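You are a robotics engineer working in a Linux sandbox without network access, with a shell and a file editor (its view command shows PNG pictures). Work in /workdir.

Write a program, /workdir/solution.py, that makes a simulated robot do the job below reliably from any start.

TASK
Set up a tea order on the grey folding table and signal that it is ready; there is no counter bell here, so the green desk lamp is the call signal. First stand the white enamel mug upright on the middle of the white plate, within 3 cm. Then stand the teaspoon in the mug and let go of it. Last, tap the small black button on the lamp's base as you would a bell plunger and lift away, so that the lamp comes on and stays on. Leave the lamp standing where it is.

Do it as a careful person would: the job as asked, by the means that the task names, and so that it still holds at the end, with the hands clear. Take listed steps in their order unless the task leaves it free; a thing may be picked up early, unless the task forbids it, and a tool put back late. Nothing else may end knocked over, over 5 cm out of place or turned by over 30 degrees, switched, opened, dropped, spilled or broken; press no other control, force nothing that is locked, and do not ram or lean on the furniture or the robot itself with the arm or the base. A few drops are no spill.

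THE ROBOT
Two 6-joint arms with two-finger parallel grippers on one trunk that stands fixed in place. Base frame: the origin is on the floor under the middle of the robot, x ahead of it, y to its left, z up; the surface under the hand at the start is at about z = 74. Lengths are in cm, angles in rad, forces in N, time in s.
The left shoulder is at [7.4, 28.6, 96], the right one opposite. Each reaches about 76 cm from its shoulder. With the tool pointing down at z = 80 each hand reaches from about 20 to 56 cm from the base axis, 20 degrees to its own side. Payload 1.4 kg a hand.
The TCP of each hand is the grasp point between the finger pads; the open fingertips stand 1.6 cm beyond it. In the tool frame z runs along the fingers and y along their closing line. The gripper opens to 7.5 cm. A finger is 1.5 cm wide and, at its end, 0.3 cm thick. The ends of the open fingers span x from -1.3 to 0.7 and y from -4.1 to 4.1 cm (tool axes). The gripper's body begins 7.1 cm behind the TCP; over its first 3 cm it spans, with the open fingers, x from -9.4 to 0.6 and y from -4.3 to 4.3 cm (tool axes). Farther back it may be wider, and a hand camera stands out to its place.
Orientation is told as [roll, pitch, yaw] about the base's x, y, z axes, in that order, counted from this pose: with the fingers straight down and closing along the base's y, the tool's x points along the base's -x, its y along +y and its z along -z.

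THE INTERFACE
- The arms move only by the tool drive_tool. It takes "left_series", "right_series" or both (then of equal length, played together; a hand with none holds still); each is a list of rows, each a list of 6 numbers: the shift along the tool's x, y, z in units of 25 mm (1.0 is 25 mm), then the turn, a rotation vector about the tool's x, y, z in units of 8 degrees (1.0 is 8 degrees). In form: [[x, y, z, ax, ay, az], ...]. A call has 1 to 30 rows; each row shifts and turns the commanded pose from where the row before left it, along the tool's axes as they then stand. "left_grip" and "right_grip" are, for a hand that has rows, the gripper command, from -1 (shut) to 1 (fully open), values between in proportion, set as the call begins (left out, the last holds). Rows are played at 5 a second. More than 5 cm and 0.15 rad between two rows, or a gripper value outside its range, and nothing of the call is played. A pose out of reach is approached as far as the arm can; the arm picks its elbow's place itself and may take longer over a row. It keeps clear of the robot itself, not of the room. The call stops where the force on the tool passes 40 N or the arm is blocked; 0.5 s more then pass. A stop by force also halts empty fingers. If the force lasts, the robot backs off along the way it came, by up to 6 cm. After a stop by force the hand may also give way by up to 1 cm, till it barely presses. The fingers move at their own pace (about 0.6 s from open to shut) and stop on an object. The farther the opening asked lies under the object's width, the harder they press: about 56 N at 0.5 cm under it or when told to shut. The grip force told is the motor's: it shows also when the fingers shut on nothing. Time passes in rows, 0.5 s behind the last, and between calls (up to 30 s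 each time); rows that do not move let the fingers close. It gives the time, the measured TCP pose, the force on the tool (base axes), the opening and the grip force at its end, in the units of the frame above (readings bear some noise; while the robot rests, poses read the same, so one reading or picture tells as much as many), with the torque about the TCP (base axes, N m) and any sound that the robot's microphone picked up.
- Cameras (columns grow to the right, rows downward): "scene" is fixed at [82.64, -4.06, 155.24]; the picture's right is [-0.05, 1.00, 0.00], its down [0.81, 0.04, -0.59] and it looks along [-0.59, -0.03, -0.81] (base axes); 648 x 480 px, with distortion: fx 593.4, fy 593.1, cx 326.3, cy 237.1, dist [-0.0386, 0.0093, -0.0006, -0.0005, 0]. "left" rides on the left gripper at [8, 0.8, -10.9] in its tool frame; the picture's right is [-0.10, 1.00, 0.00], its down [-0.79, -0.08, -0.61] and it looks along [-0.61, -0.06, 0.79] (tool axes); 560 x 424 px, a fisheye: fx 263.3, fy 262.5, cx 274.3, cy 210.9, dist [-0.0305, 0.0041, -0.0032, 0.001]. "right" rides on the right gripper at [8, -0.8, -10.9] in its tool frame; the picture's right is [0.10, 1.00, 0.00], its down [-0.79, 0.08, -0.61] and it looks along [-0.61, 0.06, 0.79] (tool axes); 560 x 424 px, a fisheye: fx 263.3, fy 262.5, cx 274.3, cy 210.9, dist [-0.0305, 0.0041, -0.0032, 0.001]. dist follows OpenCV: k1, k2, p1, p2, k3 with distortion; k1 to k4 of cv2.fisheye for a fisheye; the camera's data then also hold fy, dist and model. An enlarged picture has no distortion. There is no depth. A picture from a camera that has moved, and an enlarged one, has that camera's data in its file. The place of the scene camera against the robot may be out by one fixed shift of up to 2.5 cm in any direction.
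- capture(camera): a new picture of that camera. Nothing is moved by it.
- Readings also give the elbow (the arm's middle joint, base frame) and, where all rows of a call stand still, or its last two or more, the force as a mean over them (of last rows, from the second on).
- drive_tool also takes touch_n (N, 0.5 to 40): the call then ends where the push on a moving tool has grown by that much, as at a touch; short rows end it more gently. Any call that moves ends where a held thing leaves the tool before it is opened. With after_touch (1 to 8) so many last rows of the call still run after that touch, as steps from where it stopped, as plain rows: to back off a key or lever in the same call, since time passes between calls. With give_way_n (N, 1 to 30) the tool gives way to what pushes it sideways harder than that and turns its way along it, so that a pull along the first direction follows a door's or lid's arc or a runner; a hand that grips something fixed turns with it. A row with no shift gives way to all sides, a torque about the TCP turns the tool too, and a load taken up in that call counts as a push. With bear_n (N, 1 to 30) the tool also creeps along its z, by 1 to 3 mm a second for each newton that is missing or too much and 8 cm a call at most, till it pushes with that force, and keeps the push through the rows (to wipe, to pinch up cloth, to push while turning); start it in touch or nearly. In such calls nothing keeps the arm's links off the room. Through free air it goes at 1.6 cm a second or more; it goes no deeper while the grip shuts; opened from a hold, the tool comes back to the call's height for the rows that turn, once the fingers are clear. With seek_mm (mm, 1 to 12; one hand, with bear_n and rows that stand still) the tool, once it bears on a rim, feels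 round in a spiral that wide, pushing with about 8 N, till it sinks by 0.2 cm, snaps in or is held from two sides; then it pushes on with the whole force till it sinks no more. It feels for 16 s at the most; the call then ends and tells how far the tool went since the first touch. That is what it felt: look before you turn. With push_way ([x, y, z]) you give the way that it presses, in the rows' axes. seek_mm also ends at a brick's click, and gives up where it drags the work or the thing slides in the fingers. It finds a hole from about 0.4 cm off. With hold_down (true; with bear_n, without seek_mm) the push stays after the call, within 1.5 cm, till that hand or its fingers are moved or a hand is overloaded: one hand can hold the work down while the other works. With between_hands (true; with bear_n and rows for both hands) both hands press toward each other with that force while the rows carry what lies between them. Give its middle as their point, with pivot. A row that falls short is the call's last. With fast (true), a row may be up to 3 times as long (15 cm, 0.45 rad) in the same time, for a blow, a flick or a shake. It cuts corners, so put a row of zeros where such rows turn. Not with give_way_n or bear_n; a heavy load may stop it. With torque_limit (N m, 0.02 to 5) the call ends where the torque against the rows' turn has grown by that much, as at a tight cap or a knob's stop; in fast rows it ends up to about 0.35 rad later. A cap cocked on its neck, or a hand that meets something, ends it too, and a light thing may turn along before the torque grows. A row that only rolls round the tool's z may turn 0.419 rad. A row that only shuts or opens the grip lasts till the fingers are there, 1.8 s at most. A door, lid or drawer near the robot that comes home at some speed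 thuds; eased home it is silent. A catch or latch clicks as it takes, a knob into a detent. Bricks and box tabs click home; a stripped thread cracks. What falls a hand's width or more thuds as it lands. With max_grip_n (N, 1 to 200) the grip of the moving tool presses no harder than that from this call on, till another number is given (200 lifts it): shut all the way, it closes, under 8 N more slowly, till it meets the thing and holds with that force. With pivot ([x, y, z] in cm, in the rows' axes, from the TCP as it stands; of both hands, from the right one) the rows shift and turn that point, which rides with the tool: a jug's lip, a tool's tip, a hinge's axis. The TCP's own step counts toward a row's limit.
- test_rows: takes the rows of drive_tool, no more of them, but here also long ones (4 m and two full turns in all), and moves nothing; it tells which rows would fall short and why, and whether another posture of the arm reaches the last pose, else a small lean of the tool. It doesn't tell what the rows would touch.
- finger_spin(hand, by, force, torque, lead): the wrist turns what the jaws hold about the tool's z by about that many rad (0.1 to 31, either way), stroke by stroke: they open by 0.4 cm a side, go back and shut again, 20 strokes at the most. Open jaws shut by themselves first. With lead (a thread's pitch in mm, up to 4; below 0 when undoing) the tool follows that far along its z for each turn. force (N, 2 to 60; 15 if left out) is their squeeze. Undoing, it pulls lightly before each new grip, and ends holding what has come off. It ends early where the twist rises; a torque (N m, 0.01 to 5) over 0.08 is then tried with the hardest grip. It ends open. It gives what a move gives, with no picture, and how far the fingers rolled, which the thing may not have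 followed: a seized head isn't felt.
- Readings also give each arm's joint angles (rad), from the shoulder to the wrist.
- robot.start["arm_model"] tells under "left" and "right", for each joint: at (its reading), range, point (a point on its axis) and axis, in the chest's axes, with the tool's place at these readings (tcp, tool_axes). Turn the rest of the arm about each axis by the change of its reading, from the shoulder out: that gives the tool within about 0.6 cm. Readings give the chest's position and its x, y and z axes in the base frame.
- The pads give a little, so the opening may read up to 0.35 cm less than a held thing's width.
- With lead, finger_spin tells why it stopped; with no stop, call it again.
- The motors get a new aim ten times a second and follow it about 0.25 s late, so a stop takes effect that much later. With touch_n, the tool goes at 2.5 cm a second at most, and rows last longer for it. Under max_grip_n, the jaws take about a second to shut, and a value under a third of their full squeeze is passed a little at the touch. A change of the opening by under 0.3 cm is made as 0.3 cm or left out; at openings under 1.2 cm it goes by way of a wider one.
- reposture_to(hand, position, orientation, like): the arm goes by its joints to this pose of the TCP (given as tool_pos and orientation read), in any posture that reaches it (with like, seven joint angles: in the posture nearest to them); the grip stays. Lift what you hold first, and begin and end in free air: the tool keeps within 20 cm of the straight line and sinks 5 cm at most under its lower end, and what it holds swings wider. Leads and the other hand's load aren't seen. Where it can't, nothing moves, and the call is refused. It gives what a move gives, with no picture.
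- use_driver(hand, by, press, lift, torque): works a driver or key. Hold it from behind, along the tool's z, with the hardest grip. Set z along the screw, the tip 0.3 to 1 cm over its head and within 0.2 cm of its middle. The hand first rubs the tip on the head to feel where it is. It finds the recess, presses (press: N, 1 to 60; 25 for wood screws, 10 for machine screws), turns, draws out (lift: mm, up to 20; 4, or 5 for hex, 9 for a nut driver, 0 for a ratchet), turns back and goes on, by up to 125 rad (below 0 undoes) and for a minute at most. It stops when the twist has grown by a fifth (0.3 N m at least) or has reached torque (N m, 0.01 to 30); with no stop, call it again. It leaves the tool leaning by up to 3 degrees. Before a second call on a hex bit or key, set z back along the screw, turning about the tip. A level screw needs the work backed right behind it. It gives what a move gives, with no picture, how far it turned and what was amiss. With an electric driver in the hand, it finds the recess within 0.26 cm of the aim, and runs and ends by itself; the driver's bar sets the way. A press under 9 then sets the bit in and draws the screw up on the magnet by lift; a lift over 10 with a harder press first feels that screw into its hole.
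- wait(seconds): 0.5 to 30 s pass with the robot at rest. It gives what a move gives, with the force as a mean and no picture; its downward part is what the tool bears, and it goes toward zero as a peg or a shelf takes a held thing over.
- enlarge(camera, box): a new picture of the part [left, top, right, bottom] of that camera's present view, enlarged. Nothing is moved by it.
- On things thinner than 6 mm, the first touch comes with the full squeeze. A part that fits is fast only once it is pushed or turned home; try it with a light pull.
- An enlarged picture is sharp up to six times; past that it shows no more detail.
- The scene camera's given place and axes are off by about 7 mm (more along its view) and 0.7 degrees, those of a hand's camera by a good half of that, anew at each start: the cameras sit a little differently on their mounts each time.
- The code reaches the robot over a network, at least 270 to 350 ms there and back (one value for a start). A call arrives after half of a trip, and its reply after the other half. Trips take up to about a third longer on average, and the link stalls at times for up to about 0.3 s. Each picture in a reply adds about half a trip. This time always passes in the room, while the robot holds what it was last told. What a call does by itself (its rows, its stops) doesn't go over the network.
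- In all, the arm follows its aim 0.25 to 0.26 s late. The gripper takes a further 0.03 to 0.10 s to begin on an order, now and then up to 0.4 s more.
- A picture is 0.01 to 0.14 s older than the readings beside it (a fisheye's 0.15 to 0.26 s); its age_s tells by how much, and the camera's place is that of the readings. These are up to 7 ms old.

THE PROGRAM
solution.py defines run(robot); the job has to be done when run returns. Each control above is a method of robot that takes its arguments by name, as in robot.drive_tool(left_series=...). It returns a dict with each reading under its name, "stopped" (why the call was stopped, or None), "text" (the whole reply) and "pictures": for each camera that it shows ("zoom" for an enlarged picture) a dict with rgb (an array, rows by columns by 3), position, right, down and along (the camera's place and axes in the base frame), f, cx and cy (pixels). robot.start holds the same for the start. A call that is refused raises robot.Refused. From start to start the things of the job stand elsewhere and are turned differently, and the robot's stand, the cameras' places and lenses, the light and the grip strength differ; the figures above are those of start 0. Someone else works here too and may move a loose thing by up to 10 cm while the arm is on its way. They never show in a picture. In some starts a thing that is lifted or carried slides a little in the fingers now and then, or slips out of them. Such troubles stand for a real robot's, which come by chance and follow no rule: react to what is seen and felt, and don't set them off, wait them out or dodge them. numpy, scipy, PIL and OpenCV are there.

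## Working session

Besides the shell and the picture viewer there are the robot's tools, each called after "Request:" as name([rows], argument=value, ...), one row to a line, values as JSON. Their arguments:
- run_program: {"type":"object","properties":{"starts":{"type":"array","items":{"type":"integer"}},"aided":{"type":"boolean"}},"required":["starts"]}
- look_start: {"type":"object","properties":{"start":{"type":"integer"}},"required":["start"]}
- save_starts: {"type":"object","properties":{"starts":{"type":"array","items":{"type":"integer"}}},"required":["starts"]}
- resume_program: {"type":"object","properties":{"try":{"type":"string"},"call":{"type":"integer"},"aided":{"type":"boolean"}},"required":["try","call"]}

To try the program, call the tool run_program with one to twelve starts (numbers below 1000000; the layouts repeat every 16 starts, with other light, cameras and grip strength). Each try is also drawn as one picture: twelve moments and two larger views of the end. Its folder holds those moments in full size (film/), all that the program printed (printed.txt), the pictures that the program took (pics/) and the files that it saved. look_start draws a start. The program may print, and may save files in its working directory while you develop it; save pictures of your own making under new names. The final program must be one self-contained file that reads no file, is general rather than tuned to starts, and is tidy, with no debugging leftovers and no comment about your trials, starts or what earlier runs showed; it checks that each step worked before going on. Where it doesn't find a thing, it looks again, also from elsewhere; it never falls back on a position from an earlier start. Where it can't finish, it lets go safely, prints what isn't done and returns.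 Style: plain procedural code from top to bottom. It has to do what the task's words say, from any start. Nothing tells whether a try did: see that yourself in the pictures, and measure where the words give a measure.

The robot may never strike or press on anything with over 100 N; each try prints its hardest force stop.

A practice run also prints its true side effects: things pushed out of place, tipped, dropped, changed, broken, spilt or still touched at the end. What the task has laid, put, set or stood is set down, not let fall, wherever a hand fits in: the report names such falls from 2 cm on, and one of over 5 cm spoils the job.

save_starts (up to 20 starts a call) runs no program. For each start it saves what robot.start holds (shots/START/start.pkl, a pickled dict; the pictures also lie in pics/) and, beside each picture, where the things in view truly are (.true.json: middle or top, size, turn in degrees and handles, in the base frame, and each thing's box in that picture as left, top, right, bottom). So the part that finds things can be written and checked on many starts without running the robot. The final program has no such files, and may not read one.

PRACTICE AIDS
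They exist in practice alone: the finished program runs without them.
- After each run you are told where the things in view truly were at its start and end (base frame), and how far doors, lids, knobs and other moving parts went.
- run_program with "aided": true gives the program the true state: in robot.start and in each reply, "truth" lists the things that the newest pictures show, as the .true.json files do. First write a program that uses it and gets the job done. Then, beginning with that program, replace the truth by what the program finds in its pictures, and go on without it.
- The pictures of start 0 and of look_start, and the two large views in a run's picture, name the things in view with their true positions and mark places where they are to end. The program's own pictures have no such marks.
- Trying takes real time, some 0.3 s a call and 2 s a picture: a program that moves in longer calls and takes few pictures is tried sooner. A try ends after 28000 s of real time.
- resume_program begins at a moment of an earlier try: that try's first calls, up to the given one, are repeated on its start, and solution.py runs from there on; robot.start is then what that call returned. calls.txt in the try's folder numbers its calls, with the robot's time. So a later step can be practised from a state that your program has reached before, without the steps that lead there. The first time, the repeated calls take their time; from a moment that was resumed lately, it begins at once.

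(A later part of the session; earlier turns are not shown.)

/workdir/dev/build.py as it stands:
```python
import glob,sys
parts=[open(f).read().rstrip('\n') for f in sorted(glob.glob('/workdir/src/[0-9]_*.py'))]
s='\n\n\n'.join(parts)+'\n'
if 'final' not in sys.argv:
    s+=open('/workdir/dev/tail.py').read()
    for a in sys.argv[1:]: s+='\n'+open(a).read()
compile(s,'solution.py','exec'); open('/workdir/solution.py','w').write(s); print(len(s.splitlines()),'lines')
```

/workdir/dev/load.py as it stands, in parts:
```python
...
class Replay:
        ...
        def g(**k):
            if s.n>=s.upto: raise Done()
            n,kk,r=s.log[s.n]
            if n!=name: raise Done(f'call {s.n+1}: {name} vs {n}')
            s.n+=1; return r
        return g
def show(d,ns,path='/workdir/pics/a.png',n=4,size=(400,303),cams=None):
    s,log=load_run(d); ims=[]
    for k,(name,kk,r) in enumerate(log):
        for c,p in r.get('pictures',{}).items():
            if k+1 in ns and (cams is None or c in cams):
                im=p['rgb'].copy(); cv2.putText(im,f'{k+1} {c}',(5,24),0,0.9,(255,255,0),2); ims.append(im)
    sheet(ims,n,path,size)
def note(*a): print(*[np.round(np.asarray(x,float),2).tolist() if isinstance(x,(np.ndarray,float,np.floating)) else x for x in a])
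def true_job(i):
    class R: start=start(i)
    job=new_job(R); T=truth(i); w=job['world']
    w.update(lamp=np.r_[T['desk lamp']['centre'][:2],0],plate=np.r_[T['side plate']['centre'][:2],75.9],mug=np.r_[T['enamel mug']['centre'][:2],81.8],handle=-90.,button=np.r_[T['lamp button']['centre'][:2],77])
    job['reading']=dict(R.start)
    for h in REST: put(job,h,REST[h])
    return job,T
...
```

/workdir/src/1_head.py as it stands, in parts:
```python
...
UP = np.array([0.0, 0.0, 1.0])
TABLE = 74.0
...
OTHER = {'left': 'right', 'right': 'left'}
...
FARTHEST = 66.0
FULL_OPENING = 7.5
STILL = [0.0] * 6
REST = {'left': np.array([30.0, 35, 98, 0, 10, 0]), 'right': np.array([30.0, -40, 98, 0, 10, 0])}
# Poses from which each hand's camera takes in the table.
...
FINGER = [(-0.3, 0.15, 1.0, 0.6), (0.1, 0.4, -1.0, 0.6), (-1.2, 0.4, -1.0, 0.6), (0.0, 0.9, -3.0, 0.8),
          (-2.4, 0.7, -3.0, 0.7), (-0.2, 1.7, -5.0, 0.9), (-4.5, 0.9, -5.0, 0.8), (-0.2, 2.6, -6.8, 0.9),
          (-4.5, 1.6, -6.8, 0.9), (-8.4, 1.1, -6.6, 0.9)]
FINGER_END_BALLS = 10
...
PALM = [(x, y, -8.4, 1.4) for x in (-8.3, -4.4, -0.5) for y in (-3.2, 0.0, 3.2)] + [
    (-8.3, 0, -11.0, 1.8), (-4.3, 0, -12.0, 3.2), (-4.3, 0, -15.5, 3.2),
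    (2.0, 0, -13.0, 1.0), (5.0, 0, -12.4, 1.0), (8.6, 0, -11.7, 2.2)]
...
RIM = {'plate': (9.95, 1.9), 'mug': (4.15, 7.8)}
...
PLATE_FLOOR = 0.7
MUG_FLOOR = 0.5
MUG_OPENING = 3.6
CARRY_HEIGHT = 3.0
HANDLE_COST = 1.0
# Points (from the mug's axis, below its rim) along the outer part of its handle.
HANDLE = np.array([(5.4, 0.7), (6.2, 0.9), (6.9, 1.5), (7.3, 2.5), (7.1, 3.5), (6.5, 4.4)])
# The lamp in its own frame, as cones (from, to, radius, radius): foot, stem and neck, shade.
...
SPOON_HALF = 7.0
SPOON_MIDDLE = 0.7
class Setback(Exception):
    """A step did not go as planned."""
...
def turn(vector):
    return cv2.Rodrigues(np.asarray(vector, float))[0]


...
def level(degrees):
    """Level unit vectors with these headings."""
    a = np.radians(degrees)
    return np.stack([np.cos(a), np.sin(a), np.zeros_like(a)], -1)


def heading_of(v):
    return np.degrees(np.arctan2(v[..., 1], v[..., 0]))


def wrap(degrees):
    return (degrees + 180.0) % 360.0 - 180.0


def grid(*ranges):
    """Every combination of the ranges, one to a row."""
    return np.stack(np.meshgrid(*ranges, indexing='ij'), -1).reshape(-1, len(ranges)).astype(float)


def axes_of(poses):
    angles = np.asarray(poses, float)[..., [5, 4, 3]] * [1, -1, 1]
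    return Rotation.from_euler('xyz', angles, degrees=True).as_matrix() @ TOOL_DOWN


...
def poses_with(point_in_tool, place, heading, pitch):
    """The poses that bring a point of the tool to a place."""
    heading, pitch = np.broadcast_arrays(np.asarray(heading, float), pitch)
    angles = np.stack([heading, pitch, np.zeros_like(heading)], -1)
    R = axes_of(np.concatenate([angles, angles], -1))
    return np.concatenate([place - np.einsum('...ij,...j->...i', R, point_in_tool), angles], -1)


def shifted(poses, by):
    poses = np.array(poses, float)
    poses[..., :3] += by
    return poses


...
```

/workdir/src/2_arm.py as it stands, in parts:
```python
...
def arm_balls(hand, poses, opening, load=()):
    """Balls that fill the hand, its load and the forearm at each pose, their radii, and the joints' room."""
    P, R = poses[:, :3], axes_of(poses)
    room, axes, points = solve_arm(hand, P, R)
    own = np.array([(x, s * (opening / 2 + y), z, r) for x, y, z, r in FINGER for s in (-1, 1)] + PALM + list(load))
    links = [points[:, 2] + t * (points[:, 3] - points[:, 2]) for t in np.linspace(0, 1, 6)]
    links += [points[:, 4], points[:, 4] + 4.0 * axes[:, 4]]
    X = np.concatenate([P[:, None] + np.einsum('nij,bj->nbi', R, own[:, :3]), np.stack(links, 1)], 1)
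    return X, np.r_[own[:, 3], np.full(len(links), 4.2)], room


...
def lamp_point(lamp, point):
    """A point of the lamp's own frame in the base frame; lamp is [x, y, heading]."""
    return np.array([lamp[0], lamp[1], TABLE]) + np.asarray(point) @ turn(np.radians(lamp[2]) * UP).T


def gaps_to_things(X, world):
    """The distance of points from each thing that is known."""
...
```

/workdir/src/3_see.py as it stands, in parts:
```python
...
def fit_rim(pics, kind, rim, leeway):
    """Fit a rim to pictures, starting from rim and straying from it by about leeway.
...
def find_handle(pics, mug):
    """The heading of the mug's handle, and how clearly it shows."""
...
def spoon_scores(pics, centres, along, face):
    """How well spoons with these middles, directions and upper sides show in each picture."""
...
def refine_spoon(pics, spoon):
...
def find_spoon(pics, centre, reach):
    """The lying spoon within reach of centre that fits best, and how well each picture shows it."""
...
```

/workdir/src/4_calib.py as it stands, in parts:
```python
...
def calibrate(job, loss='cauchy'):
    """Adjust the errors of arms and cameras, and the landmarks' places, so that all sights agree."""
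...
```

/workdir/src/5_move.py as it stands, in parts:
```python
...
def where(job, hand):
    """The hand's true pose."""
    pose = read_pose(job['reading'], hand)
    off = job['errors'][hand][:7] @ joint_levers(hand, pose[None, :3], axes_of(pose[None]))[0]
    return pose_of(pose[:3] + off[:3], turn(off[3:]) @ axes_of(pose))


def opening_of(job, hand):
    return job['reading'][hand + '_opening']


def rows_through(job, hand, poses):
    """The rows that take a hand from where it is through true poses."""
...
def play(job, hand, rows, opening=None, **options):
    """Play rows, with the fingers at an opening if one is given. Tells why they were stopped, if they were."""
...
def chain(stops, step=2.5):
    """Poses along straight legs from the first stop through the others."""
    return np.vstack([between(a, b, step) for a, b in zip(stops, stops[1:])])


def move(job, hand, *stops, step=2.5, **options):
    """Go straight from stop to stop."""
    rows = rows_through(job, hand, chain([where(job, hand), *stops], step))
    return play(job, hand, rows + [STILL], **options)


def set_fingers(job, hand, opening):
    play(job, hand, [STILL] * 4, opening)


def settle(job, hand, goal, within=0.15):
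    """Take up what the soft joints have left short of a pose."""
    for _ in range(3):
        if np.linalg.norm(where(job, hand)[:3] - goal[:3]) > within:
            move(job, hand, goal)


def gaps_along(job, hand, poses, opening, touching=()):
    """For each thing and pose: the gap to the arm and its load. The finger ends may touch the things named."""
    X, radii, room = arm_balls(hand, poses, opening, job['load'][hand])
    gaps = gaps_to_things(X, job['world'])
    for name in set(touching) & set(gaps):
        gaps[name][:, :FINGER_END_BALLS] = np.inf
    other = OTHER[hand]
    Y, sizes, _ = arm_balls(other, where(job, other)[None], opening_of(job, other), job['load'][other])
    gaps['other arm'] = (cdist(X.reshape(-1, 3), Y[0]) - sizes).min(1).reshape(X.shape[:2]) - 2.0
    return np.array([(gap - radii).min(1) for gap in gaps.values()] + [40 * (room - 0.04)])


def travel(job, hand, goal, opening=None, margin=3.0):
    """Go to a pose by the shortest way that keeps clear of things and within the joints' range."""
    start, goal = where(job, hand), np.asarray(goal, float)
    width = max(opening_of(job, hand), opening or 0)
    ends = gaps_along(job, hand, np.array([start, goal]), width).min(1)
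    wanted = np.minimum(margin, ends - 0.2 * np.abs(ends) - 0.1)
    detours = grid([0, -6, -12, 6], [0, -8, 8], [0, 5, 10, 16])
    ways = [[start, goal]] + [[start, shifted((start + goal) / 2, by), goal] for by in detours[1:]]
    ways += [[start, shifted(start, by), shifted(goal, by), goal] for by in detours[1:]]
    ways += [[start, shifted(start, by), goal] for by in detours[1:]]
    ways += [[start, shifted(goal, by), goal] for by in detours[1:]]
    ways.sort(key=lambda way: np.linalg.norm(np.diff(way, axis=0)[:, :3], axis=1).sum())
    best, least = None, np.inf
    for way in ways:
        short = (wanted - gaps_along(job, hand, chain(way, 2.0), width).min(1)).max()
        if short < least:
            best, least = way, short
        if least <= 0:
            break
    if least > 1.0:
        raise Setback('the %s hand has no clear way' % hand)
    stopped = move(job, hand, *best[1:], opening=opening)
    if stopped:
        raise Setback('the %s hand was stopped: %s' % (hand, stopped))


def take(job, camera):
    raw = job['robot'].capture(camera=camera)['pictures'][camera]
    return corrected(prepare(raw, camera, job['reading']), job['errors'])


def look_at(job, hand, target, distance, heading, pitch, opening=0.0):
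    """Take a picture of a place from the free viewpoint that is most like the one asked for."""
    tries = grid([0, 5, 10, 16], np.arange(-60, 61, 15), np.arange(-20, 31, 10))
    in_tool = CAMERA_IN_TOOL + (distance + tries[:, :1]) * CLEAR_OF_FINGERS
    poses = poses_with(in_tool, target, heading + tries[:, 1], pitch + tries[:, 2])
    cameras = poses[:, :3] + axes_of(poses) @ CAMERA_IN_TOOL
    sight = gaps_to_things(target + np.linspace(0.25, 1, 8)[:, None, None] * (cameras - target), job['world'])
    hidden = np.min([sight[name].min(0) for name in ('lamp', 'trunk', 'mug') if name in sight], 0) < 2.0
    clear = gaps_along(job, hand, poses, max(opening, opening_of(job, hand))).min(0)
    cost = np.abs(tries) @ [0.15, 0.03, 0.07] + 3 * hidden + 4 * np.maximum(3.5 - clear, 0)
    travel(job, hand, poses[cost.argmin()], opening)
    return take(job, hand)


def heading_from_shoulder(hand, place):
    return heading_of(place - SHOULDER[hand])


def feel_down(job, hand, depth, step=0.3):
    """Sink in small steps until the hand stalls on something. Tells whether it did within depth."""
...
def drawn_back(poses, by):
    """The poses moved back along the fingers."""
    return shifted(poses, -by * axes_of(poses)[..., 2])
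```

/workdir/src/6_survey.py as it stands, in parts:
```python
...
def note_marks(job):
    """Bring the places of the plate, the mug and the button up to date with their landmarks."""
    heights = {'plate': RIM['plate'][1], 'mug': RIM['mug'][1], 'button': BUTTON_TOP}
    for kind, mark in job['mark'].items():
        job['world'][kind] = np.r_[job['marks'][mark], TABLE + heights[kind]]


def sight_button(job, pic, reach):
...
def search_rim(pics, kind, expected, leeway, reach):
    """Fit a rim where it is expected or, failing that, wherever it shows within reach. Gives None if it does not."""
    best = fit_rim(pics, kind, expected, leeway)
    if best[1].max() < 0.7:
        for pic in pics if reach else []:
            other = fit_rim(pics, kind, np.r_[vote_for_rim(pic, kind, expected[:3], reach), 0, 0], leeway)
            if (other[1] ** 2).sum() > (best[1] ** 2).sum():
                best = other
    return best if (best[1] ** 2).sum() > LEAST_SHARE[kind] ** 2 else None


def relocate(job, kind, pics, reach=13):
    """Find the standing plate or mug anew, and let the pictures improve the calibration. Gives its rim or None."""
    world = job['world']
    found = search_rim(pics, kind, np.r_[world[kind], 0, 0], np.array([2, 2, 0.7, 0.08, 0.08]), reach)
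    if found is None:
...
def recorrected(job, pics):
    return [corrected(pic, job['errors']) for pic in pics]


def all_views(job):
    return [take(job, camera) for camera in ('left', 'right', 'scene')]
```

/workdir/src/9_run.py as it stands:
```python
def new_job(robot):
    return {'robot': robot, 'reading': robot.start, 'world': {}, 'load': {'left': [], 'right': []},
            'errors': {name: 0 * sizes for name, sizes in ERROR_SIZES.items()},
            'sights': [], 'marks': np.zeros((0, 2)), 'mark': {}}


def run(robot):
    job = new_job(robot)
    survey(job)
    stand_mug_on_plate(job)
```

```bash
cd /workdir; cat > src/7_mug.py <<'E'
# ---------------------------------------------------------------- step 1: the mug onto the plate

def inspect_mug(job, hand):
    """Look at the mug, its handle and the plate from close by. Gives the mug's rim."""
    world, pics = job['world'], [take(job, 'scene')]
    for turned, distance, reach in ((-15, 24, 13), (35, 24, 13), (0, 36, 25), (-45, 36, 25), (50, 40, 35)):
        heading = heading_from_shoulder(hand, world['mug']) + turned
        pics = recorrected(job, pics[-2:]) + [look_at(job, hand, world['mug'], distance, heading, 10)]
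        before = world['mug']
        rim = relocate(job, 'mug', pics, reach)
        if rim is not None and turned != -15 and np.linalg.norm(rim[:2] - before[:2]) < 3:
            pics = recorrected(job, pics)
            relocate(job, 'plate', pics)
            world['handle'] = find_handle(pics, world['mug'])[0]
            return rim
    raise Setback('the mug is not to be seen standing')


def foot_of(rim):
    """The middle of the mug's foot, taken down to the level of its lowest point."""
    axis = turn([rim[3], rim[4], 0]) @ UP
    return rim[:3] - RIM['mug'][1] * axis - MUG_FOOT * np.hypot(axis[0], axis[1]) * UP


def mug_grips(world):
    """Poses that pinch the mug's wall at the rim or take its handle by the sides, and how awkward each is."""
    mug, handle = world['mug'], world['handle']
    heading, pitch, side = grid(np.arange(-90, 91, 10), np.arange(0, 61, 10), [-90, 90]).T
    depth = np.interp(pitch, [10, 60], [1.8, 0.5])
    wall = poses_with(np.zeros(3), mug + 4.0 * level(heading + side) - depth[:, None] * UP, heading, pitch)
    wall_cost = np.abs(pitch - 10) / 20 + 20 * (np.abs(wrap(heading + side - handle)) < 45)
    turned, pitch = grid([-10, 0, 10], np.arange(10, 61, 10)).T
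    strap = poses_with(np.zeros(3), mug + 6.7 * level(handle) - 1.8 * UP, wrap(handle + 180 + turned), pitch)
    strap_cost = HANDLE_COST + np.abs(pitch - 35) / 40 + np.abs(turned) / 15
    return np.vstack([wall, strap]), np.r_[wall_cost, strap_cost]


def lifted(poses, world):
    """The poses with the mug raised a little and started toward the plate."""
    way = (world['plate'] - world['mug']) * [1, 1, 0]
    return shifted(poses, CARRY_HEIGHT * UP + way * min(1, 2.0 / np.linalg.norm(way)))


def choose_mug_grip(job, hand):
    grips, cost = mug_grips(job['world'])
    cost += np.abs(grips[:, 3] - heading_from_shoulder(hand, grips[:, :3])) / 80
    for poses in (drawn_back(grips, 6.0), drawn_back(grips, 3.0), grips, lifted(grips, job['world'])):
        cost += tightness(job, hand, poses, MUG_OPENING, touching=('mug', 'handle'))
    if cost.min() > 30:
        raise Setback('the hand has no room at the mug')
    return grips[cost.argmin()]


def hold_mug(job, hand, rim):
    """Note how a mug with this rim sits in the hand."""
    pose = where(job, hand)
    P, R, tilt = pose[:3], axes_of(pose), turn([rim[3], rim[4], 0])
    job['hold'] = (rim[:3] - P) @ R, tilt @ UP @ R
    ring = 3.3 * level(np.arange(0, 360, 45))
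    balls = rim[:3] + np.vstack([ring - 0.8 * UP, ring - 6.8 * UP]) @ tilt.T
    job['load'][hand] = list(np.c_[(balls - P) @ R, np.ones(16)])


def held_rim(job, hand):
    pose = where(job, hand)
    centre, axis = (axes_of(pose) @ part for part in job['hold'])
    return np.r_[pose[:3] + centre, -np.arcsin(axis[1]), np.arcsin(axis[0])]


def check_mug_hold(job, hand, pics):
    """Measure how the mug sits in the hand; it may have slid down and swung about the fingers."""
    rim, grip = held_rim(job, hand), where(job, hand)[:3]
    hinge = level(heading_of(rim[:3] - grip) + 90)
    fits = []
    for slid, swung in grid([0, 0.9, 1.8, 2.7], [0, 0.2, 0.4, -0.2]):
        start = np.r_[grip + turn(swung * hinge) @ (rim[:3] - slid * UP - grip), rim[3:] + swung * hinge[:2]]
        fits.append(fit_rim(pics, 'mug', start, np.array([0.7, 0.7, 0.7, 0.05, 0.05]))[:2])
        if len(fits) == 1 and fits[0][1].max() > 0.55:
            break
    found, shares = max(fits, key=lambda fit: (fit[1] ** 2).sum() - 0.02 * np.linalg.norm(fit[0][:3] - rim[:3]))
    note('hold', rim, found - rim, shares, opening_of(job, hand))
    if (shares ** 2).sum() > 0.45 ** 2:
        hold_mug(job, hand, found)


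def grasp_mug(job, hand):
    world = job['world']
    grip, seen = choose_mug_grip(job, hand), world['mug']
    travel(job, hand, drawn_back(grip, 6.0), MUG_OPENING)
    rim = relocate(job, 'mug', all_views(job))
    if rim is None or np.linalg.norm(rim[:2] - seen[:2]) > 1.2:
        raise Setback('the mug is no longer where it was')
    grip = shifted(grip, world['mug'] - seen)
    settle(job, hand, drawn_back(grip, 4.5), 0.3)
    if move(job, hand, grip, step=1.0, touch_n=20):
        raise Setback('the fingers met something at the mug')
    settle(job, hand, grip, 0.3)
    hold_mug(job, hand, rim)
    set_fingers(job, hand, 0.0)
    note('gripped', grip, where(job, hand), opening_of(job, hand), job['reading'][hand + '_finger_force'])
    up = lifted(grip, world)
    del world['mug']
    job['mark'].pop('mug', None)
    stopped = move(job, hand, shifted(grip, 1.2 * UP), up, step=0.8)
    check_still_held(job, hand, 'mug', stopped)
    check_mug_hold(job, hand, all_views(job))


def check_still_held(job, hand, name, stopped):
    if stopped or opening_of(job, hand) < 0.12:
        raise Setback('the %s did not come along: %s' % (name, stopped or 'the fingers are empty'))


def pose_over_plate(job, hand):
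    """The pose that has the held mug at carrying height over the plate's middle, turned only as the arm needs."""
    pose, turns = where(job, hand), np.arange(-90, 91, 10)
    foot = (foot_of(held_rim(job, hand)) - pose[:3]) @ axes_of(pose)
    poses = poses_with(foot, np.r_[job['world']['plate'][:2], TABLE + CARRY_HEIGHT], pose[3] + turns, pose[4])
    down = shifted(poses, (PLATE_FLOOR - CARRY_HEIGHT) * UP)
    cost = np.abs(turns) / 30 + sum(tightness(job, hand, p, 1.0, ('plate', 'table')) for p in (down, drawn_back(down, 6)))
    return poses[cost.argmin()]


def carry_mug(job, hand):
    """Take the mug over the plate in short legs, watching how it hangs and where the plate is."""
    for _ in range(16):
        start, goal = where(job, hand), pose_over_plate(job, hand)
        if np.linalg.norm(goal[:3] - start[:3]) < 0.8:
            return
        level_start = np.r_[start[:2], goal[2], start[3:]]
        legs = np.vstack([level_start, chain(clear_way(job, hand, level_start, goal, 1.0), 1.6)])[:5]
        check_still_held(job, hand, 'mug', move(job, hand, *legs))
        near = np.linalg.norm(goal[:2] - legs[-1, :2]) < 1.0
        pics = all_views(job) if near else [take(job, hand)]
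        check_mug_hold(job, hand, pics)
        if near:
            relocate(job, 'plate', pics)
    raise Setback('the mug could not be brought over the plate')


def set_mug_down(job, hand):
    """Lower the mug until it rests on what is under it, and let go."""
    foot = foot_of(held_rim(job, hand))
    off_middle = np.linalg.norm(foot[:2] - job['world']['plate'][:2])
    under = np.interp(off_middle, [2.5, 6.0, 14.0, 14.5], [PLATE_FLOOR, RIM['plate'][1], RIM['plate'][1], 0])
    drop = foot[2] - TABLE - under - 0.8
    if drop > 0:
        move(job, hand, shifted(where(job, hand), -drop * UP), step=0.6, touch_n=20)
    touched = feel_down(job, hand, 3.0 if off_middle > 2.5 else 2.1)
    note('set down', touched, foot_of(held_rim(job, hand)), job['world']['plate'])
    release_mug(job, hand)


def release_mug(job, hand):
    foot = foot_of(held_rim(job, hand))
    on_plate = np.linalg.norm(foot[:2] - job['world']['plate'][:2]) < 12
    job['world']['mug'] = np.r_[foot[:2], TABLE + on_plate * PLATE_FLOOR + RIM['mug'][1]]
    job['world'].pop('handle', None)
    job['load'][hand] = []
    set_fingers(job, hand, MUG_OPENING)
    move(job, hand, drawn_back(where(job, hand), 6.0), step=1.2)


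def mug_off_middle(job, hand):
    """How far the mug stands from the plate's middle."""
    rim = inspect_mug(job, hand)
    note('mug stands', rim, job['world']['plate'])
    return np.linalg.norm((rim[:2] + foot_of(rim)[:2]) / 2 - job['world']['plate'][:2])


def stand_mug_on_plate(job):
    world = job['world']
    hand = 'right' if world['mug'][1] + world['plate'][1] < 16 else 'left'
    watcher = OTHER[hand]
    for attempt in range(7):
        try:
            if mug_off_middle(job, hand) < (1.3 if attempt < 4 else 2.2):
                return
            look_at(job, watcher, (world['mug'] + world['plate']) / 2, 44, 75 if watcher == 'right' else -75, 25)
            grasp_mug(job, hand)
            carry_mug(job, hand)
            set_mug_down(job, hand)
        except Setback as setback:
            print('Trying the mug again:', setback)
            if not job['load'][hand]:
                move(job, hand, drawn_back(where(job, hand), 3.0))
            elif opening_of(job, hand) < 0.12:
                release_mug(job, hand)
            else:
                set_mug_down(job, hand)
    raise Setback('the mug does not stand on the middle of the plate')
E
cat > src/8_spoon.py <<'E'
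# ---------------------------------------------------------------- step 2: the teaspoon into the mug

def inspect_spoon(job, hand):
    """Look at the lying spoon from close by, and farther round if it is not there."""
    world = job['world']
    for distance, turned, reach in ((22, 0, 14), (22, 40, 14), (36, -40, 30), (40, 30, 40), (22, 0, 14), (22, -40, 14)):
        target = world['spoon'][:3]
        pic = look_at(job, hand, target, distance, heading_from_shoulder(hand, target) + turned, 0)
        spoon, scores = find_spoon([pic, take(job, 'scene')], target, reach)
        note('spoon', spoon, scores)
        if (scores ** 2).sum() > 0.25:
            world['spoon'] = spoon
            if distance < 30 and np.linalg.norm(spoon[:2] - target[:2]) < 4:
                return
    raise Setback('the teaspoon is not to be seen')


def spoon_grips(spoon):
    """Poses that pinch the lying spoon's handle with the fingers slanted toward its bowl, and how awkward each is."""
    slant, flip = grid(np.arange(0, 46, 5), [0, 1]).T
    place = spoon[:3] + SPOON_GRIP * level(spoon[3]) - SPOON_MIDDLE * UP
    return poses_with(FINGERTIP, place, wrap(spoon[3] + 180 * flip), slant * (1 - 2 * flip)), np.abs(slant - 25) / 20


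def spoon_in_tool(pose, centre, along, face):
    R = axes_of(pose)
    return (centre - pose[:3]) @ R, along @ R, face @ R


def poses_in_mug(job, hand, hold, headings):
    """Poses that stand a spoon, held in this way, bowl down in the mug, and how awkward each is."""
    centre, along, _ = hold
    heading, lean = grid(headings, [10, 15, 20, 25, 30, 35]).T
    slant = np.degrees(np.arctan2(-along[0], along[2]))
    tip, way = centre + SPOON_HALF * along, np.sign(slant)
    length = np.linalg.norm(tip - FINGERTIP)
    depth = np.minimum(RIM['mug'][1] - MUG_FLOOR - 0.3, length * np.cos(np.radians(lean)) - 1.0)
    place = job['world']['mug'] + (way * lean / 20)[:, None] * level(heading) - depth[:, None] * UP
    poses = poses_with(tip, place, heading, way * lean - slant)
    cost = np.abs(lean - 22) / 12
    for p in (poses, shifted(poses, SPOON_DIP * UP), drawn_back(poses, 5.0)):
        cost += tightness(job, hand, p, 2.0, touching=('mug', 'plate', 'table', 'handle'))
    return poses, cost


def choose_spoon_grip(job, hand):
    """The grip from which this hand can best go on to stand the spoon in the mug, and its cost."""
    spoon = job['world']['spoon']
    grips, cost = spoon_grips(spoon)
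    for poses in (grips, shifted(grips, 4.0 * UP)):
        cost += tightness(job, hand, poses, SPOON_OPENING, touching=('table',))
    for i in np.flatnonzero(cost < 30):
        hold = spoon_in_tool(grips[i], spoon[:3], level(spoon[3]), UP)
        cost[i] += poses_in_mug(job, hand, hold, np.arange(-170, 171, 10))[1].min()
    return grips[cost.argmin()], cost.min()


def hold_spoon(job, hand, hold):
    job['hold'] = hold
    job['load'][hand] = [(*(hold[0] + place * hold[1]), 1.2) for place in (2.0, 4.0, 6.0)]


def grasp_spoon(job, hand):
    world = job['world']
    grip, cost = choose_spoon_grip(job, hand)
    if cost > 30:
        raise Setback('the teaspoon cannot be brought to the mug from where it lies')
    travel(job, hand, shifted(grip, 4.0 * UP), SPOON_OPENING)
    seen = world['spoon']
    spoon, scores = refine_spoon([take(job, hand)], seen)
    note('near spoon', spoon, spoon - seen, scores)
    if scores[0] < 0.3:
        raise Setback('the teaspoon is no longer where it was')
    grip = shifted(grip, spoon[:3] + SPOON_GRIP * level(spoon[3]) - seen[:3] - SPOON_GRIP * level(seen[3]))
    grip[3] += spoon[3] - seen[3]
    settle(job, hand, shifted(grip, 2.0 * UP), 0.2)
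    move(job, hand, shifted(grip, 0.8 * UP), step=0.6)
    touched = feel_down(job, hand, 1.8)
    set_fingers(job, hand, 0.0)
    note('gripped', touched, grip, where(job, hand), opening_of(job, hand))
    pose = where(job, hand)
    hold_spoon(job, hand, spoon_in_tool(np.r_[pose[:2], grip[2], pose[3:]], spoon[:3], level(spoon[3]), UP))
    check_still_held(job, hand, 'teaspoon', move(job, hand, shifted(pose, 4.0 * UP), step=1.0))
    note('lifted', opening_of(job, hand))


def check_spoon_hold(job, hand, pics):
    """Measure how the spoon sits in the hand; it may have slid along or swung about the fingers."""
    pose = where(job, hand)
    P, R = pose[:3], axes_of(pose)
    centre, along, face = job['hold']
    best = np.zeros(5)
    for spans in ((2.0, 0.7, 0.06, 0.3, 0.3), (0.4, 0.08, 0.04, 0.3, 0.3)):
        tries = best + spans * grid(np.linspace(-1, 1, 7), np.linspace(-1, 1, 19), *[[-1, 0, 1]] * 3)
        swing = Rotation.from_rotvec(tries[:, 1:2] * [0, 1, 0] + tries[:, 2:3] * face)
        holds = np.array([FINGERTIP + swing.apply(centre - FINGERTIP + tries[:, :1] * along + tries[:, 3:4] * face
                                                  + tries[:, 4:] * [0, 1, 0]), swing.apply(along), swing.apply(face)])
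        scores = spoon_scores(pics, P + holds[0] @ R.T, holds[1] @ R.T, holds[2] @ R.T)
        k = ((scores ** 2).sum(0) - 0.01 * np.abs(tries) @ [1, 4, 4, 1, 1]).argmax()
        best = tries[k]
    note('spoon hold', best, scores[:, k], opening_of(job, hand))
    if (scores[:, k] ** 2).sum() > 0.15:
        hold_spoon(job, hand, tuple(holds[:, k]))


def lower_spoon_into_mug(job, hand):
    world, watcher = job['world'], OTHER[hand]
    poses, cost = poses_in_mug(job, hand, job['hold'], np.arange(-170, 171, 10))
    goal = poses[(cost + np.abs(poses[:, 3] - where(job, hand)[3]) / 200).argmin()]
    travel(job, hand, shifted(goal, SPOON_DIP * UP))
    check_still_held(job, hand, 'teaspoon', None)
    natural = heading_from_shoulder(watcher, world['mug'])
    side_on = natural + (goal[3] - natural) % 180 - 90
    look_at(job, watcher, world['mug'] + 4 * UP, 28, side_on, 35)
    for _ in range(4):
        pics = all_views(job)
        relocate(job, 'mug', pics)
        check_spoon_hold(job, hand, pics)
        poses, cost = poses_in_mug(job, hand, job['hold'], goal[3] + np.arange(-30, 31, 10))
        goal = poses[(cost + np.abs(poses[:, 3:5] - goal[3:5]).sum(1) / 20).argmin()]
        above = shifted(goal, SPOON_DIP * UP)
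        note('above', above, where(job, hand))
        if np.abs(above - where(job, hand)).max() < 1.2:
            break
        check_still_held(job, hand, 'teaspoon', move(job, hand, above))
    move(job, hand, shifted(goal, (SPOON_DIP - 2.5) * UP))
    stopped = move(job, hand, goal, step=1.0, touch_n=12)
    note('down', goal, where(job, hand), stopped)
    all_views(job)
    job['load'][hand] = []
    set_fingers(job, hand, 2.4)
    move(job, hand, drawn_back(where(job, hand), 5.0), step=1.2)
    world['spoon stands'] = True


def stand_spoon_in_mug(job):
    world, hand = job['world'], 'left'
    travel(job, 'right', REST['right'])
    world['spoon'] = find_spoon(recorrected(job, job['pics']), np.array([45, 0, TABLE + SPOON_MIDDLE]), 36)[0]
    inspect_spoon(job, hand)
    grasp_spoon(job, hand)
    lower_spoon_into_mug(job, hand)
    travel(job, hand, REST[hand])
    look_at(job, 'right', world['mug'], 24, 20, 0)
    look_at(job, 'right', world['mug'], 24, 70, 0)
    take(job, 'scene')
E
cat > src/9_lamp.py <<'E'
# ---------------------------------------------------------------- step 3: the button

def choose_tap(job, hand):
    """The pose in which the shut fingertips rest on the button."""
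    button = job['world']['button']
    turned, pitch = grid(np.arange(-90, 91, 10), np.arange(0, 56, 5)).T
    poses = poses_with(FINGERTIP, button, heading_from_shoulder(hand, button) + turned, pitch)
    cost = np.abs(turned) / 60 + np.abs(pitch - 15) / 20
    for p in (poses, shifted(poses, 3.0 * UP)):
        cost += tightness(job, hand, p, 0.0, touching=('foot', 'table'))
    return poses[cost.argmin()]


def tap_button(job, hand, force):
    world = job['world']
    tap, seen = choose_tap(job, hand), world['button']
    travel(job, hand, shifted(tap, 3.0 * UP), 0.0)
    note('button', sight_button(job, take(job, hand), 3.0))
    calibrate(job)
    note_marks(job)
    note(world['button'] - seen)
    tap = shifted(tap, world['button'] - seen)
    move(job, hand, shifted(tap, 1.6 * UP))
    settle(job, hand, shifted(tap, 1.0 * UP), 0.12)
    all_views(job)
    note('hover', tap, where(job, hand))
    rows = rows_through(job, hand, shifted(np.array([where(job, hand)] * 9), np.r_[-0.35 * np.arange(1, 8), -1.0, 1.0][:, None] * UP))
    play(job, hand, rows, touch_n=force, after_touch=2)
    note('tapped', where(job, hand), job['reading'].get('sound'), job['reading']['text'][-200:])
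    move(job, hand, shifted(tap, 3.0 * UP))
    all_views(job)


def switch_lamp_on(job):
    world, hand = job['world'], 'left'
    look_at(job, 'right', lamp_point(world['lamp'], (4.6, -17, 0)), 40, 30, 25)
    for turned in (-25, 25):
        sight_button(job, look_at(job, hand, world['button'], 20, heading_from_shoulder(hand, world['button']) + turned, 15), 3.0)
    calibrate(job)
    note_marks(job)
    tap_button(job, hand, 10)
    for hand in REST:
        travel(job, hand, REST[hand])
E
git mv 2>/dev/null; mv src/9_run.py src/9_zrun.py
python3 - <<'E'
p='/workdir/src/9_zrun.py'; s=open(p).read()
s+="    stand_spoon_in_mug(job)\n    switch_lamp_on(job)\n"; open(p,'w').write(s)
p='/workdir/src/1_head.py'; s=open(p).read()
s=s.replace("MUG_FLOOR = 0.5\n","MUG_FLOOR = 0.5\nMUG_FOOT = 3.7\nSPOON_GRIP = -3.2\nSPOON_OPENING = 3.0\nSPOON_DIP = 10.5\n")
s=s.replace("FULL_OPENING = 7.5\n","FINGERTIP = np.array([0.1, 0.0, 1.55])\nFULL_OPENING = 7.5\n")
s=s.replace("[30.0, 35, 98, 0, 10, 0]","[28.0, 40, 98, 0, 10, 0]").replace("[30.0, -40, 98, 0, 10, 0]","[28.0, -46, 98, 0, 10, 0]")
open(p,'w').write(s)
p='/workdir/src/2_arm.py'; s=open(p).read()
s=s.replace("np.array([(x, s * (opening / 2 + y), z, r) for x, y, z, r in FINGER for s in (-1, 1)] + PALM + list(load))","np.array([*load, *[(x, s * (opening / 2 + y), z, r) for x, y, z, r in FINGER for s in (-1, 1)], *PALM])")
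open(p,'w').write(s)
p='/workdir/src/5_move.py'; s=open(p).read()
s=s.replace("The finger ends may touch the things named.","Load and finger ends may touch the things named.").replace("gaps[name][:, :FINGER_END_BALLS]","gaps[name][:, :len(job['load'][hand]) + FINGER_END_BALLS]")
s=s.replace('''def travel(job, hand, goal, opening=None, margin=3.0):
    """Go to a pose by the shortest way that keeps clear of things and within the joints' range."""
    start, goal = where(job, hand), np.asarray(goal, float)
    width = max(opening_of(job, hand), opening or 0)
''','''def tightness(job, hand, poses, opening, touching=()):
    """A cost for each pose that grows as its gaps close."""
    gaps = gaps_along(job, hand, poses, opening, touching)
    return (0.12 * np.maximum(MARGIN - gaps, 0) ** 2 + 20 * np.maximum(0.3 - gaps, 0)).sum(0)


def clear_way(job, hand, start, goal, width):
    """The stops of the shortest way between two poses that keeps clear of things and within the joints' range."""
''').replace("np.minimum(margin, ends","np.minimum(MARGIN, ends")
s=s.replace('''    stopped = move(job, hand, *best[1:], opening=opening)
''','''    return best


def travel(job, hand, goal, opening=None):
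    way = clear_way(job, hand, where(job, hand), np.asarray(goal, float), max(opening_of(job, hand), opening or 0))
    stopped = move(job, hand, *way[1:], opening=opening)
''')
s=s.replace('''    other = OTHER[hand]
    Y, sizes, _ = arm_balls(other, where(job, other)[None], opening_of(job, other), job['load'][other])
    gaps['other arm'] = (cdist(X.reshape(-1, 3), Y[0]) - sizes).min(1).reshape(X.shape[:2]) - 2.0
''','''    gaps['other arm'] = gap_to_arm(job, OTHER[hand], X) - 1.5
''')
s=s.replace('''def gaps_along(''','''def gap_to_arm(job, hand, X):
    balls, radii, _ = arm_balls(hand, where(job, hand)[None], opening_of(job, hand))
    return (cdist(X.reshape(-1, 3), balls[0]) - radii).min(1).reshape(X.shape[:-1])


def gaps_along(''')
s=s.replace('''    sight = gaps_to_things(target + np.linspace(0.25, 1, 8)[:, None, None] * (cameras - target), job['world'])
    hidden = np.min([sight[name].min(0) for name in ('lamp', 'trunk', 'mug') if name in sight], 0) < 2.0
''','''    rays = target + np.linspace(0.25, 1, 8)[:, None, None] * (cameras - target)
    sight = dict(gaps_to_things(rays, job['world']), arm=gap_to_arm(job, OTHER[hand], rays))
    hidden = np.min([sight[name].min(0) for name in ('lamp', 'trunk', 'mug', 'arm') if name in sight], 0) < 2.0
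''')
open(p,'w').write(s)
p='/workdir/src/1_head.py'; s=open(p).read()
s=s.replace("FULL_OPENING = 7.5\n","MARGIN = 3.0\nFULL_OPENING = 7.5\n"); open(p,'w').write(s)
E
cat > dev/t5.py <<'E'
from load import *
import time
for i in range(16):
    job,T=true_job(i); w=job['world']; w['mug']=w['plate']*[1,1,0]+[0,0,82.5]; w['spoon']=np.r_[T['teaspoon']['centre'][:2],74.7,T['teaspoon']['yaw']]
    t=time.time(); g,c=choose_spoon_grip(job,'left'); t=time.time()-t
    P,C=poses_in_mug(job,'left',spoon_in_tool(g,w['spoon'][:3],level(w['spoon'][3]),UP),np.arange(-170,171,10)); p=P[C.argmin()]
    tap=choose_tap(job,'left')
    note(i,g[3:5],c,p[2:5],C.min(),'R',choose_spoon_grip(job,'right')[1],'t',t,'tap',tap[3:5],tightness(job,'left',tap[None],0,('foot','table')))
    if c>6: note(gaps_along(job,'left',g[None],3,('table',))[:,0],gaps_along(job,'left',p[None],2,('mug','plate','table','handle'))[:,0])
E
python3 dev/t5.py
```

```text
0 [87.0, -25.0] 0.3 [86.01, -90.0, 45.0] 0.17 R 531.68 t 0.49 tap [-20.16, 50.0] [0.01]
1 [2.0, 5.0] 2.92 [85.14, 60.0, -60.0] 1.12 R 207.06 t 0.08 tap [-9.08, 45.0] [0.1]
2 [-40.0, -25.0] 0.18 [86.01, -130.0, 45.0] 0.17 R 1167.01 t 0.24 tap [-16.38, 45.0] [0.13]
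3 [-134.0, -25.0] 0.17 [86.01, -80.0, 45.0] 0.17 R 0.17 t 0.46 tap [-14.76, 45.0] [0.12]
4 [70.0, -25.0] 0.17 [86.01, -120.0, 45.0] 0.17 R 1959.98 t 0.4 tap [-13.43, 45.0] [0.12]
5 [-125.0, -20.0] 1.06 [85.92, -90.0, 50.0] 0.17 R 0.39 t 0.41 tap [-14.76, 45.0] [0.12]
6 [61.0, -25.0] 0.17 [86.01, -100.0, 45.0] 0.17 R 2182.27 t 0.32 tap [-20.16, 50.0] [0.01]
7 [22.0, -0.0] 1.43 [85.47, -120.0, 70.0] 0.17 R 1293.24 t 0.07 tap [-9.08, 45.0] [0.1]
8 [30.0, 5.0] 2.59 [85.14, 60.0, -60.0] 1.12 R 106.74 t 0.1 tap [-14.76, 45.0] [0.12]
9 [108.0, -25.0] 0.17 [86.01, -110.0, 45.0] 0.17 R 831.67 t 0.39 tap [-13.43, 45.0] [0.12]
10 [87.0, -25.0] 0.17 [86.01, -120.0, 45.0] 0.17 R 965.8 t 0.47 tap [-20.16, 50.0] [0.01]
11 [-7.0, 25.0] 0.17 [85.87, 70.0, -45.0] 0.17 R 0.17 t 0.24 tap [-9.08, 45.0] [0.1]
12 [-89.0, -25.0] 0.17 [86.01, -120.0, 45.0] 0.17 R 0.17 t 0.29 tap [-20.16, 50.0] [0.01]
13 [61.0, -15.0] 0.84 [85.82, -70.0, 55.0] 0.17 R 1666.72 t 0.45 tap [-13.43, 45.0] [0.12]
14 [-82.0, -15.0] 0.81 [85.82, -130.0, 55.0] 0.17 R 0.55 t 0.1 tap [-20.16, 50.0] [0.01]
15 [6.0, -20.0] 0.44 [85.92, -130.0, 50.0] 0.17 R 2285.52 t 0.14 tap [-9.08, 45.0] [0.1]
```

```bash
cd /workdir; sed -i "s/poses = poses_with(FINGERTIP, button,/poses = poses_with(FINGERTIP_EDGE, button,/" src/9_lamp.py; sed -i "s/^MARGIN = 3.0/FINGERTIP_EDGE = np.array([0.4, 0.0, 1.5])\nMARGIN = 3.0/" src/1_head.py; sed -i "s/^_TRACE = .*/_TRACE = {'find_handle': 2}/" dev/tail.py; python3 dev/build.py
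```

```text
1297 lines
```

Request:
run_program(starts=[9,1], aided=true)

```text
start 9: the program crashed; ended at 195 s after 117 calls; force stops 0; side effects: none; picture: runs/010_start9/film.png
truly, at the start (base frame, cm): enamel mug middle [58.1, -15.7, 78.0], turned -90.0 degrees; side plate middle [39.7, -11.1, 75.0], turned 97.0 degrees; teaspoon middle [41.9, 15.6, 74.7], turned -72.0 degrees; lamp button middle [59.2, 17.3, 76.6], slid to -0.0 (shut 0.0, open 0.3); lamp gooseneck middle [65.7, 13.2, 96.7], turned to -0.0 degrees (shut -70.0, open 70.0); lamp neck middle [64.5, 18.7, 91.3], turned to 0.2 degrees (shut -35.0, open 30.0); lamp shade middle [67.7, 6.4, 97.9], turned to 0.0 degrees (shut -50.0, open 40.0)
truly, at the end (base frame, cm): enamel mug middle [40.4, -12.3, 78.6], turned -85.0 degrees; side plate middle [39.7, -11.1, 75.0], turned 97.0 degrees; teaspoon middle [43.0, -10.6, 81.0], turned 179.0 degrees; lamp button middle [59.2, 17.3, 76.6], slid to -0.0 (shut 0.0, open 0.3); lamp neck middle [64.5, 18.7, 91.3], turned to 0.2 degrees (shut -35.0, open 30.0)
truly, parts that move: lamp button slides from 0 (shut) to 3 (open) mm: -0 at the start, -0 to -0 on the way, -0 at the end; lamp gooseneck turns from -70 (shut) to 70 (open) degrees: -0 at the start, -0 to -0 on the way, -0 at the end; lamp neck turns from -35 (shut) to 30 (open) degrees: 0.2 at the start, 0.2 to 0.2 on the way, 0.2 at the end; lamp shade turns from -50 (shut) to 40 (open) degrees: 0 at the start, 0 to 0 on the way, 0 at the end; locking tongue turns from 0 (shut) to 60 (open) degrees: -6 at the start, -6 to -6 on the way, -6 at the end
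Traceback (most recent call last):
  File "solution.py", line 1294, in run
    j = _JOB[0]; note('world', {k: np.round(v, 1).tolist() for k, v in j['world'].items()})
                                   ~~~~~~~~^^^^^^
numpy._core._exceptions._UFuncOutputCastingError: Cannot cast ufunc 'multiply' output from dtype('float64') to dtype('bool') with casting rule 'same_kind'

start 1: the program crashed; ended at 210 s after 130 calls; force stops 0; side effects: none; picture: runs/010_start1/film.png
truly, at the start (base frame, cm): enamel mug middle [56.9, -7.5, 78.0], turned -90.0 degrees; side plate middle [32.6, 5.2, 75.0], turned -151.0 degrees; teaspoon middle [32.4, 24.4, 74.7], turned 2.0 degrees; lamp button middle [54.2, 22.3, 76.6], slid to -0.0 (shut 0.0, open 0.3); lamp neck middle [59.5, 23.7, 91.3], turned to 0.2 degrees (shut -35.0, open 30.0); lamp gooseneck middle [60.7, 18.2, 96.7], turned to -0.0 degrees (shut -70.0, open 70.0); lamp shade middle [62.7, 11.4, 97.9], turned to 0.0 degrees (shut -50.0, open 40.0); desk lamp middle [59.2, 20.3, 80.8], turned -90.0 degrees; packet of labels middle [60.8, 33.6, 74.6], turned -90.0 degrees
truly, at the end (base frame, cm): enamel mug middle [33.3, 4.1, 78.6], turned -83.0 degrees; side plate middle [32.6, 5.2, 75.0], turned -151.0 degrees; teaspoon middle [31.6, 3.1, 81.1], turned 60.0 degrees; lamp button middle [54.2, 22.3, 76.6], slid to -0.0 (shut 0.0, open 0.3); lamp neck middle [59.5, 23.7, 91.3], turned to 0.2 degrees (shut -35.0, open 30.0); lamp gooseneck middle [60.7, 18.2, 96.7], turned to -0.0 degrees (shut -70.0, open 70.0); packet of labels middle [60.8, 33.6, 74.6], turned -90.0 degrees; desk lamp middle [59.2, 20.3, 80.8], turned -90.0 degrees; lamp shade middle [62.7, 11.4, 97.8], turned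 to 0.0 degrees (shut -50.0, open 40.0)
truly, parts that move: lamp button slides from 0 (shut) to 3 (open) mm: -0 at the start, -0 to -0 on the way, -0 at the end; lamp neck turns from -35 (shut) to 30 (open) degrees: 0.2 at the start, 0.2 to 0.2 on the way, 0.2 at the end; lamp gooseneck turns from -70 (shut) to 70 (open) degrees: -0 at the start, -0 to -0 on the way, -0 at the end; lamp shade turns from -50 (shut) to 40 (open) degrees: 0 at the start, 0 to 0 on the way, 0 at the end; locking tongue turns from 0 (shut) to 60 (open) degrees: -6 at the start, -6 to -6 on the way, -6 at the end; locking tab turns from 0 (shut) to 90 (open) degrees: -0 at the start, -0 to -0 on the way, -0 at the end
Traceback (most recent call last):
  File "solution.py", line 1294, in run
    j = _JOB[0]; note('world', {k: np.round(v, 1).tolist() for k, v in j['world'].items()})
                                   ~~~~~~~~^^^^^^
numpy._core._exceptions._UFuncOutputCastingError: Cannot cast ufunc 'multiply' output from dtype('float64') to dtype('bool') with casting rule 'same_kind'
```

```bash
cd /workdir; sed -i "s/{k: np.round(v, 1).tolist() for k, v/{k: np.round(np.asarray(v, float), 1).tolist() for k, v/" dev/tail.py; ls runs/010_start9/pics/*.png | tail -22 | xargs -n1 basename | tr '\n' ' '; tail -16 runs/010_start9/calls.txt | tr '\n' ';'; python3 - <<'E'
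import sys; sys.path.insert(0,'dev')
from load import *
fs=sorted(glob.glob('runs/010_start9/pics/*.png'))[-21:-1]
ims=[]
for f in fs:
    im=cv2.imread(f)[:,:,::-1].copy(); cv2.putText(im,os.path.basename(f)[:-4],(5,24),0,0.9,(255,255,0),2); ims.append(im)
sheet(ims,5,'pics/a.png',(360,272))
E
```

```text
078_scene.png 081_left.png 097_right.png 098_left.png 099_right.png 100_scene.png 103_left.png 104_right.png 105_scene.png 111_right.png 113_right.png 114_scene.png 116_right.png 118_left.png 121_left.png 123_left.png 127_left.png 128_right.png 129_scene.png 132_left.png 133_right.png 134_scene.png 102 170.5 s capture;103 173.2 s drive_tool;104 173.5 s capture;105 175.2 s drive_tool;106 176.4 s drive_tool;107 177.6 s drive_tool;108 177.9 s capture;109 178.4 s capture;110 178.9 s capture;111 182.6 s drive_tool;112 183.9 s drive_tool;113 184.2 s capture;114 184.7 s capture;115 185.2 s capture;116 189.8 s drive_tool;117 194.4 s drive_tool;
```

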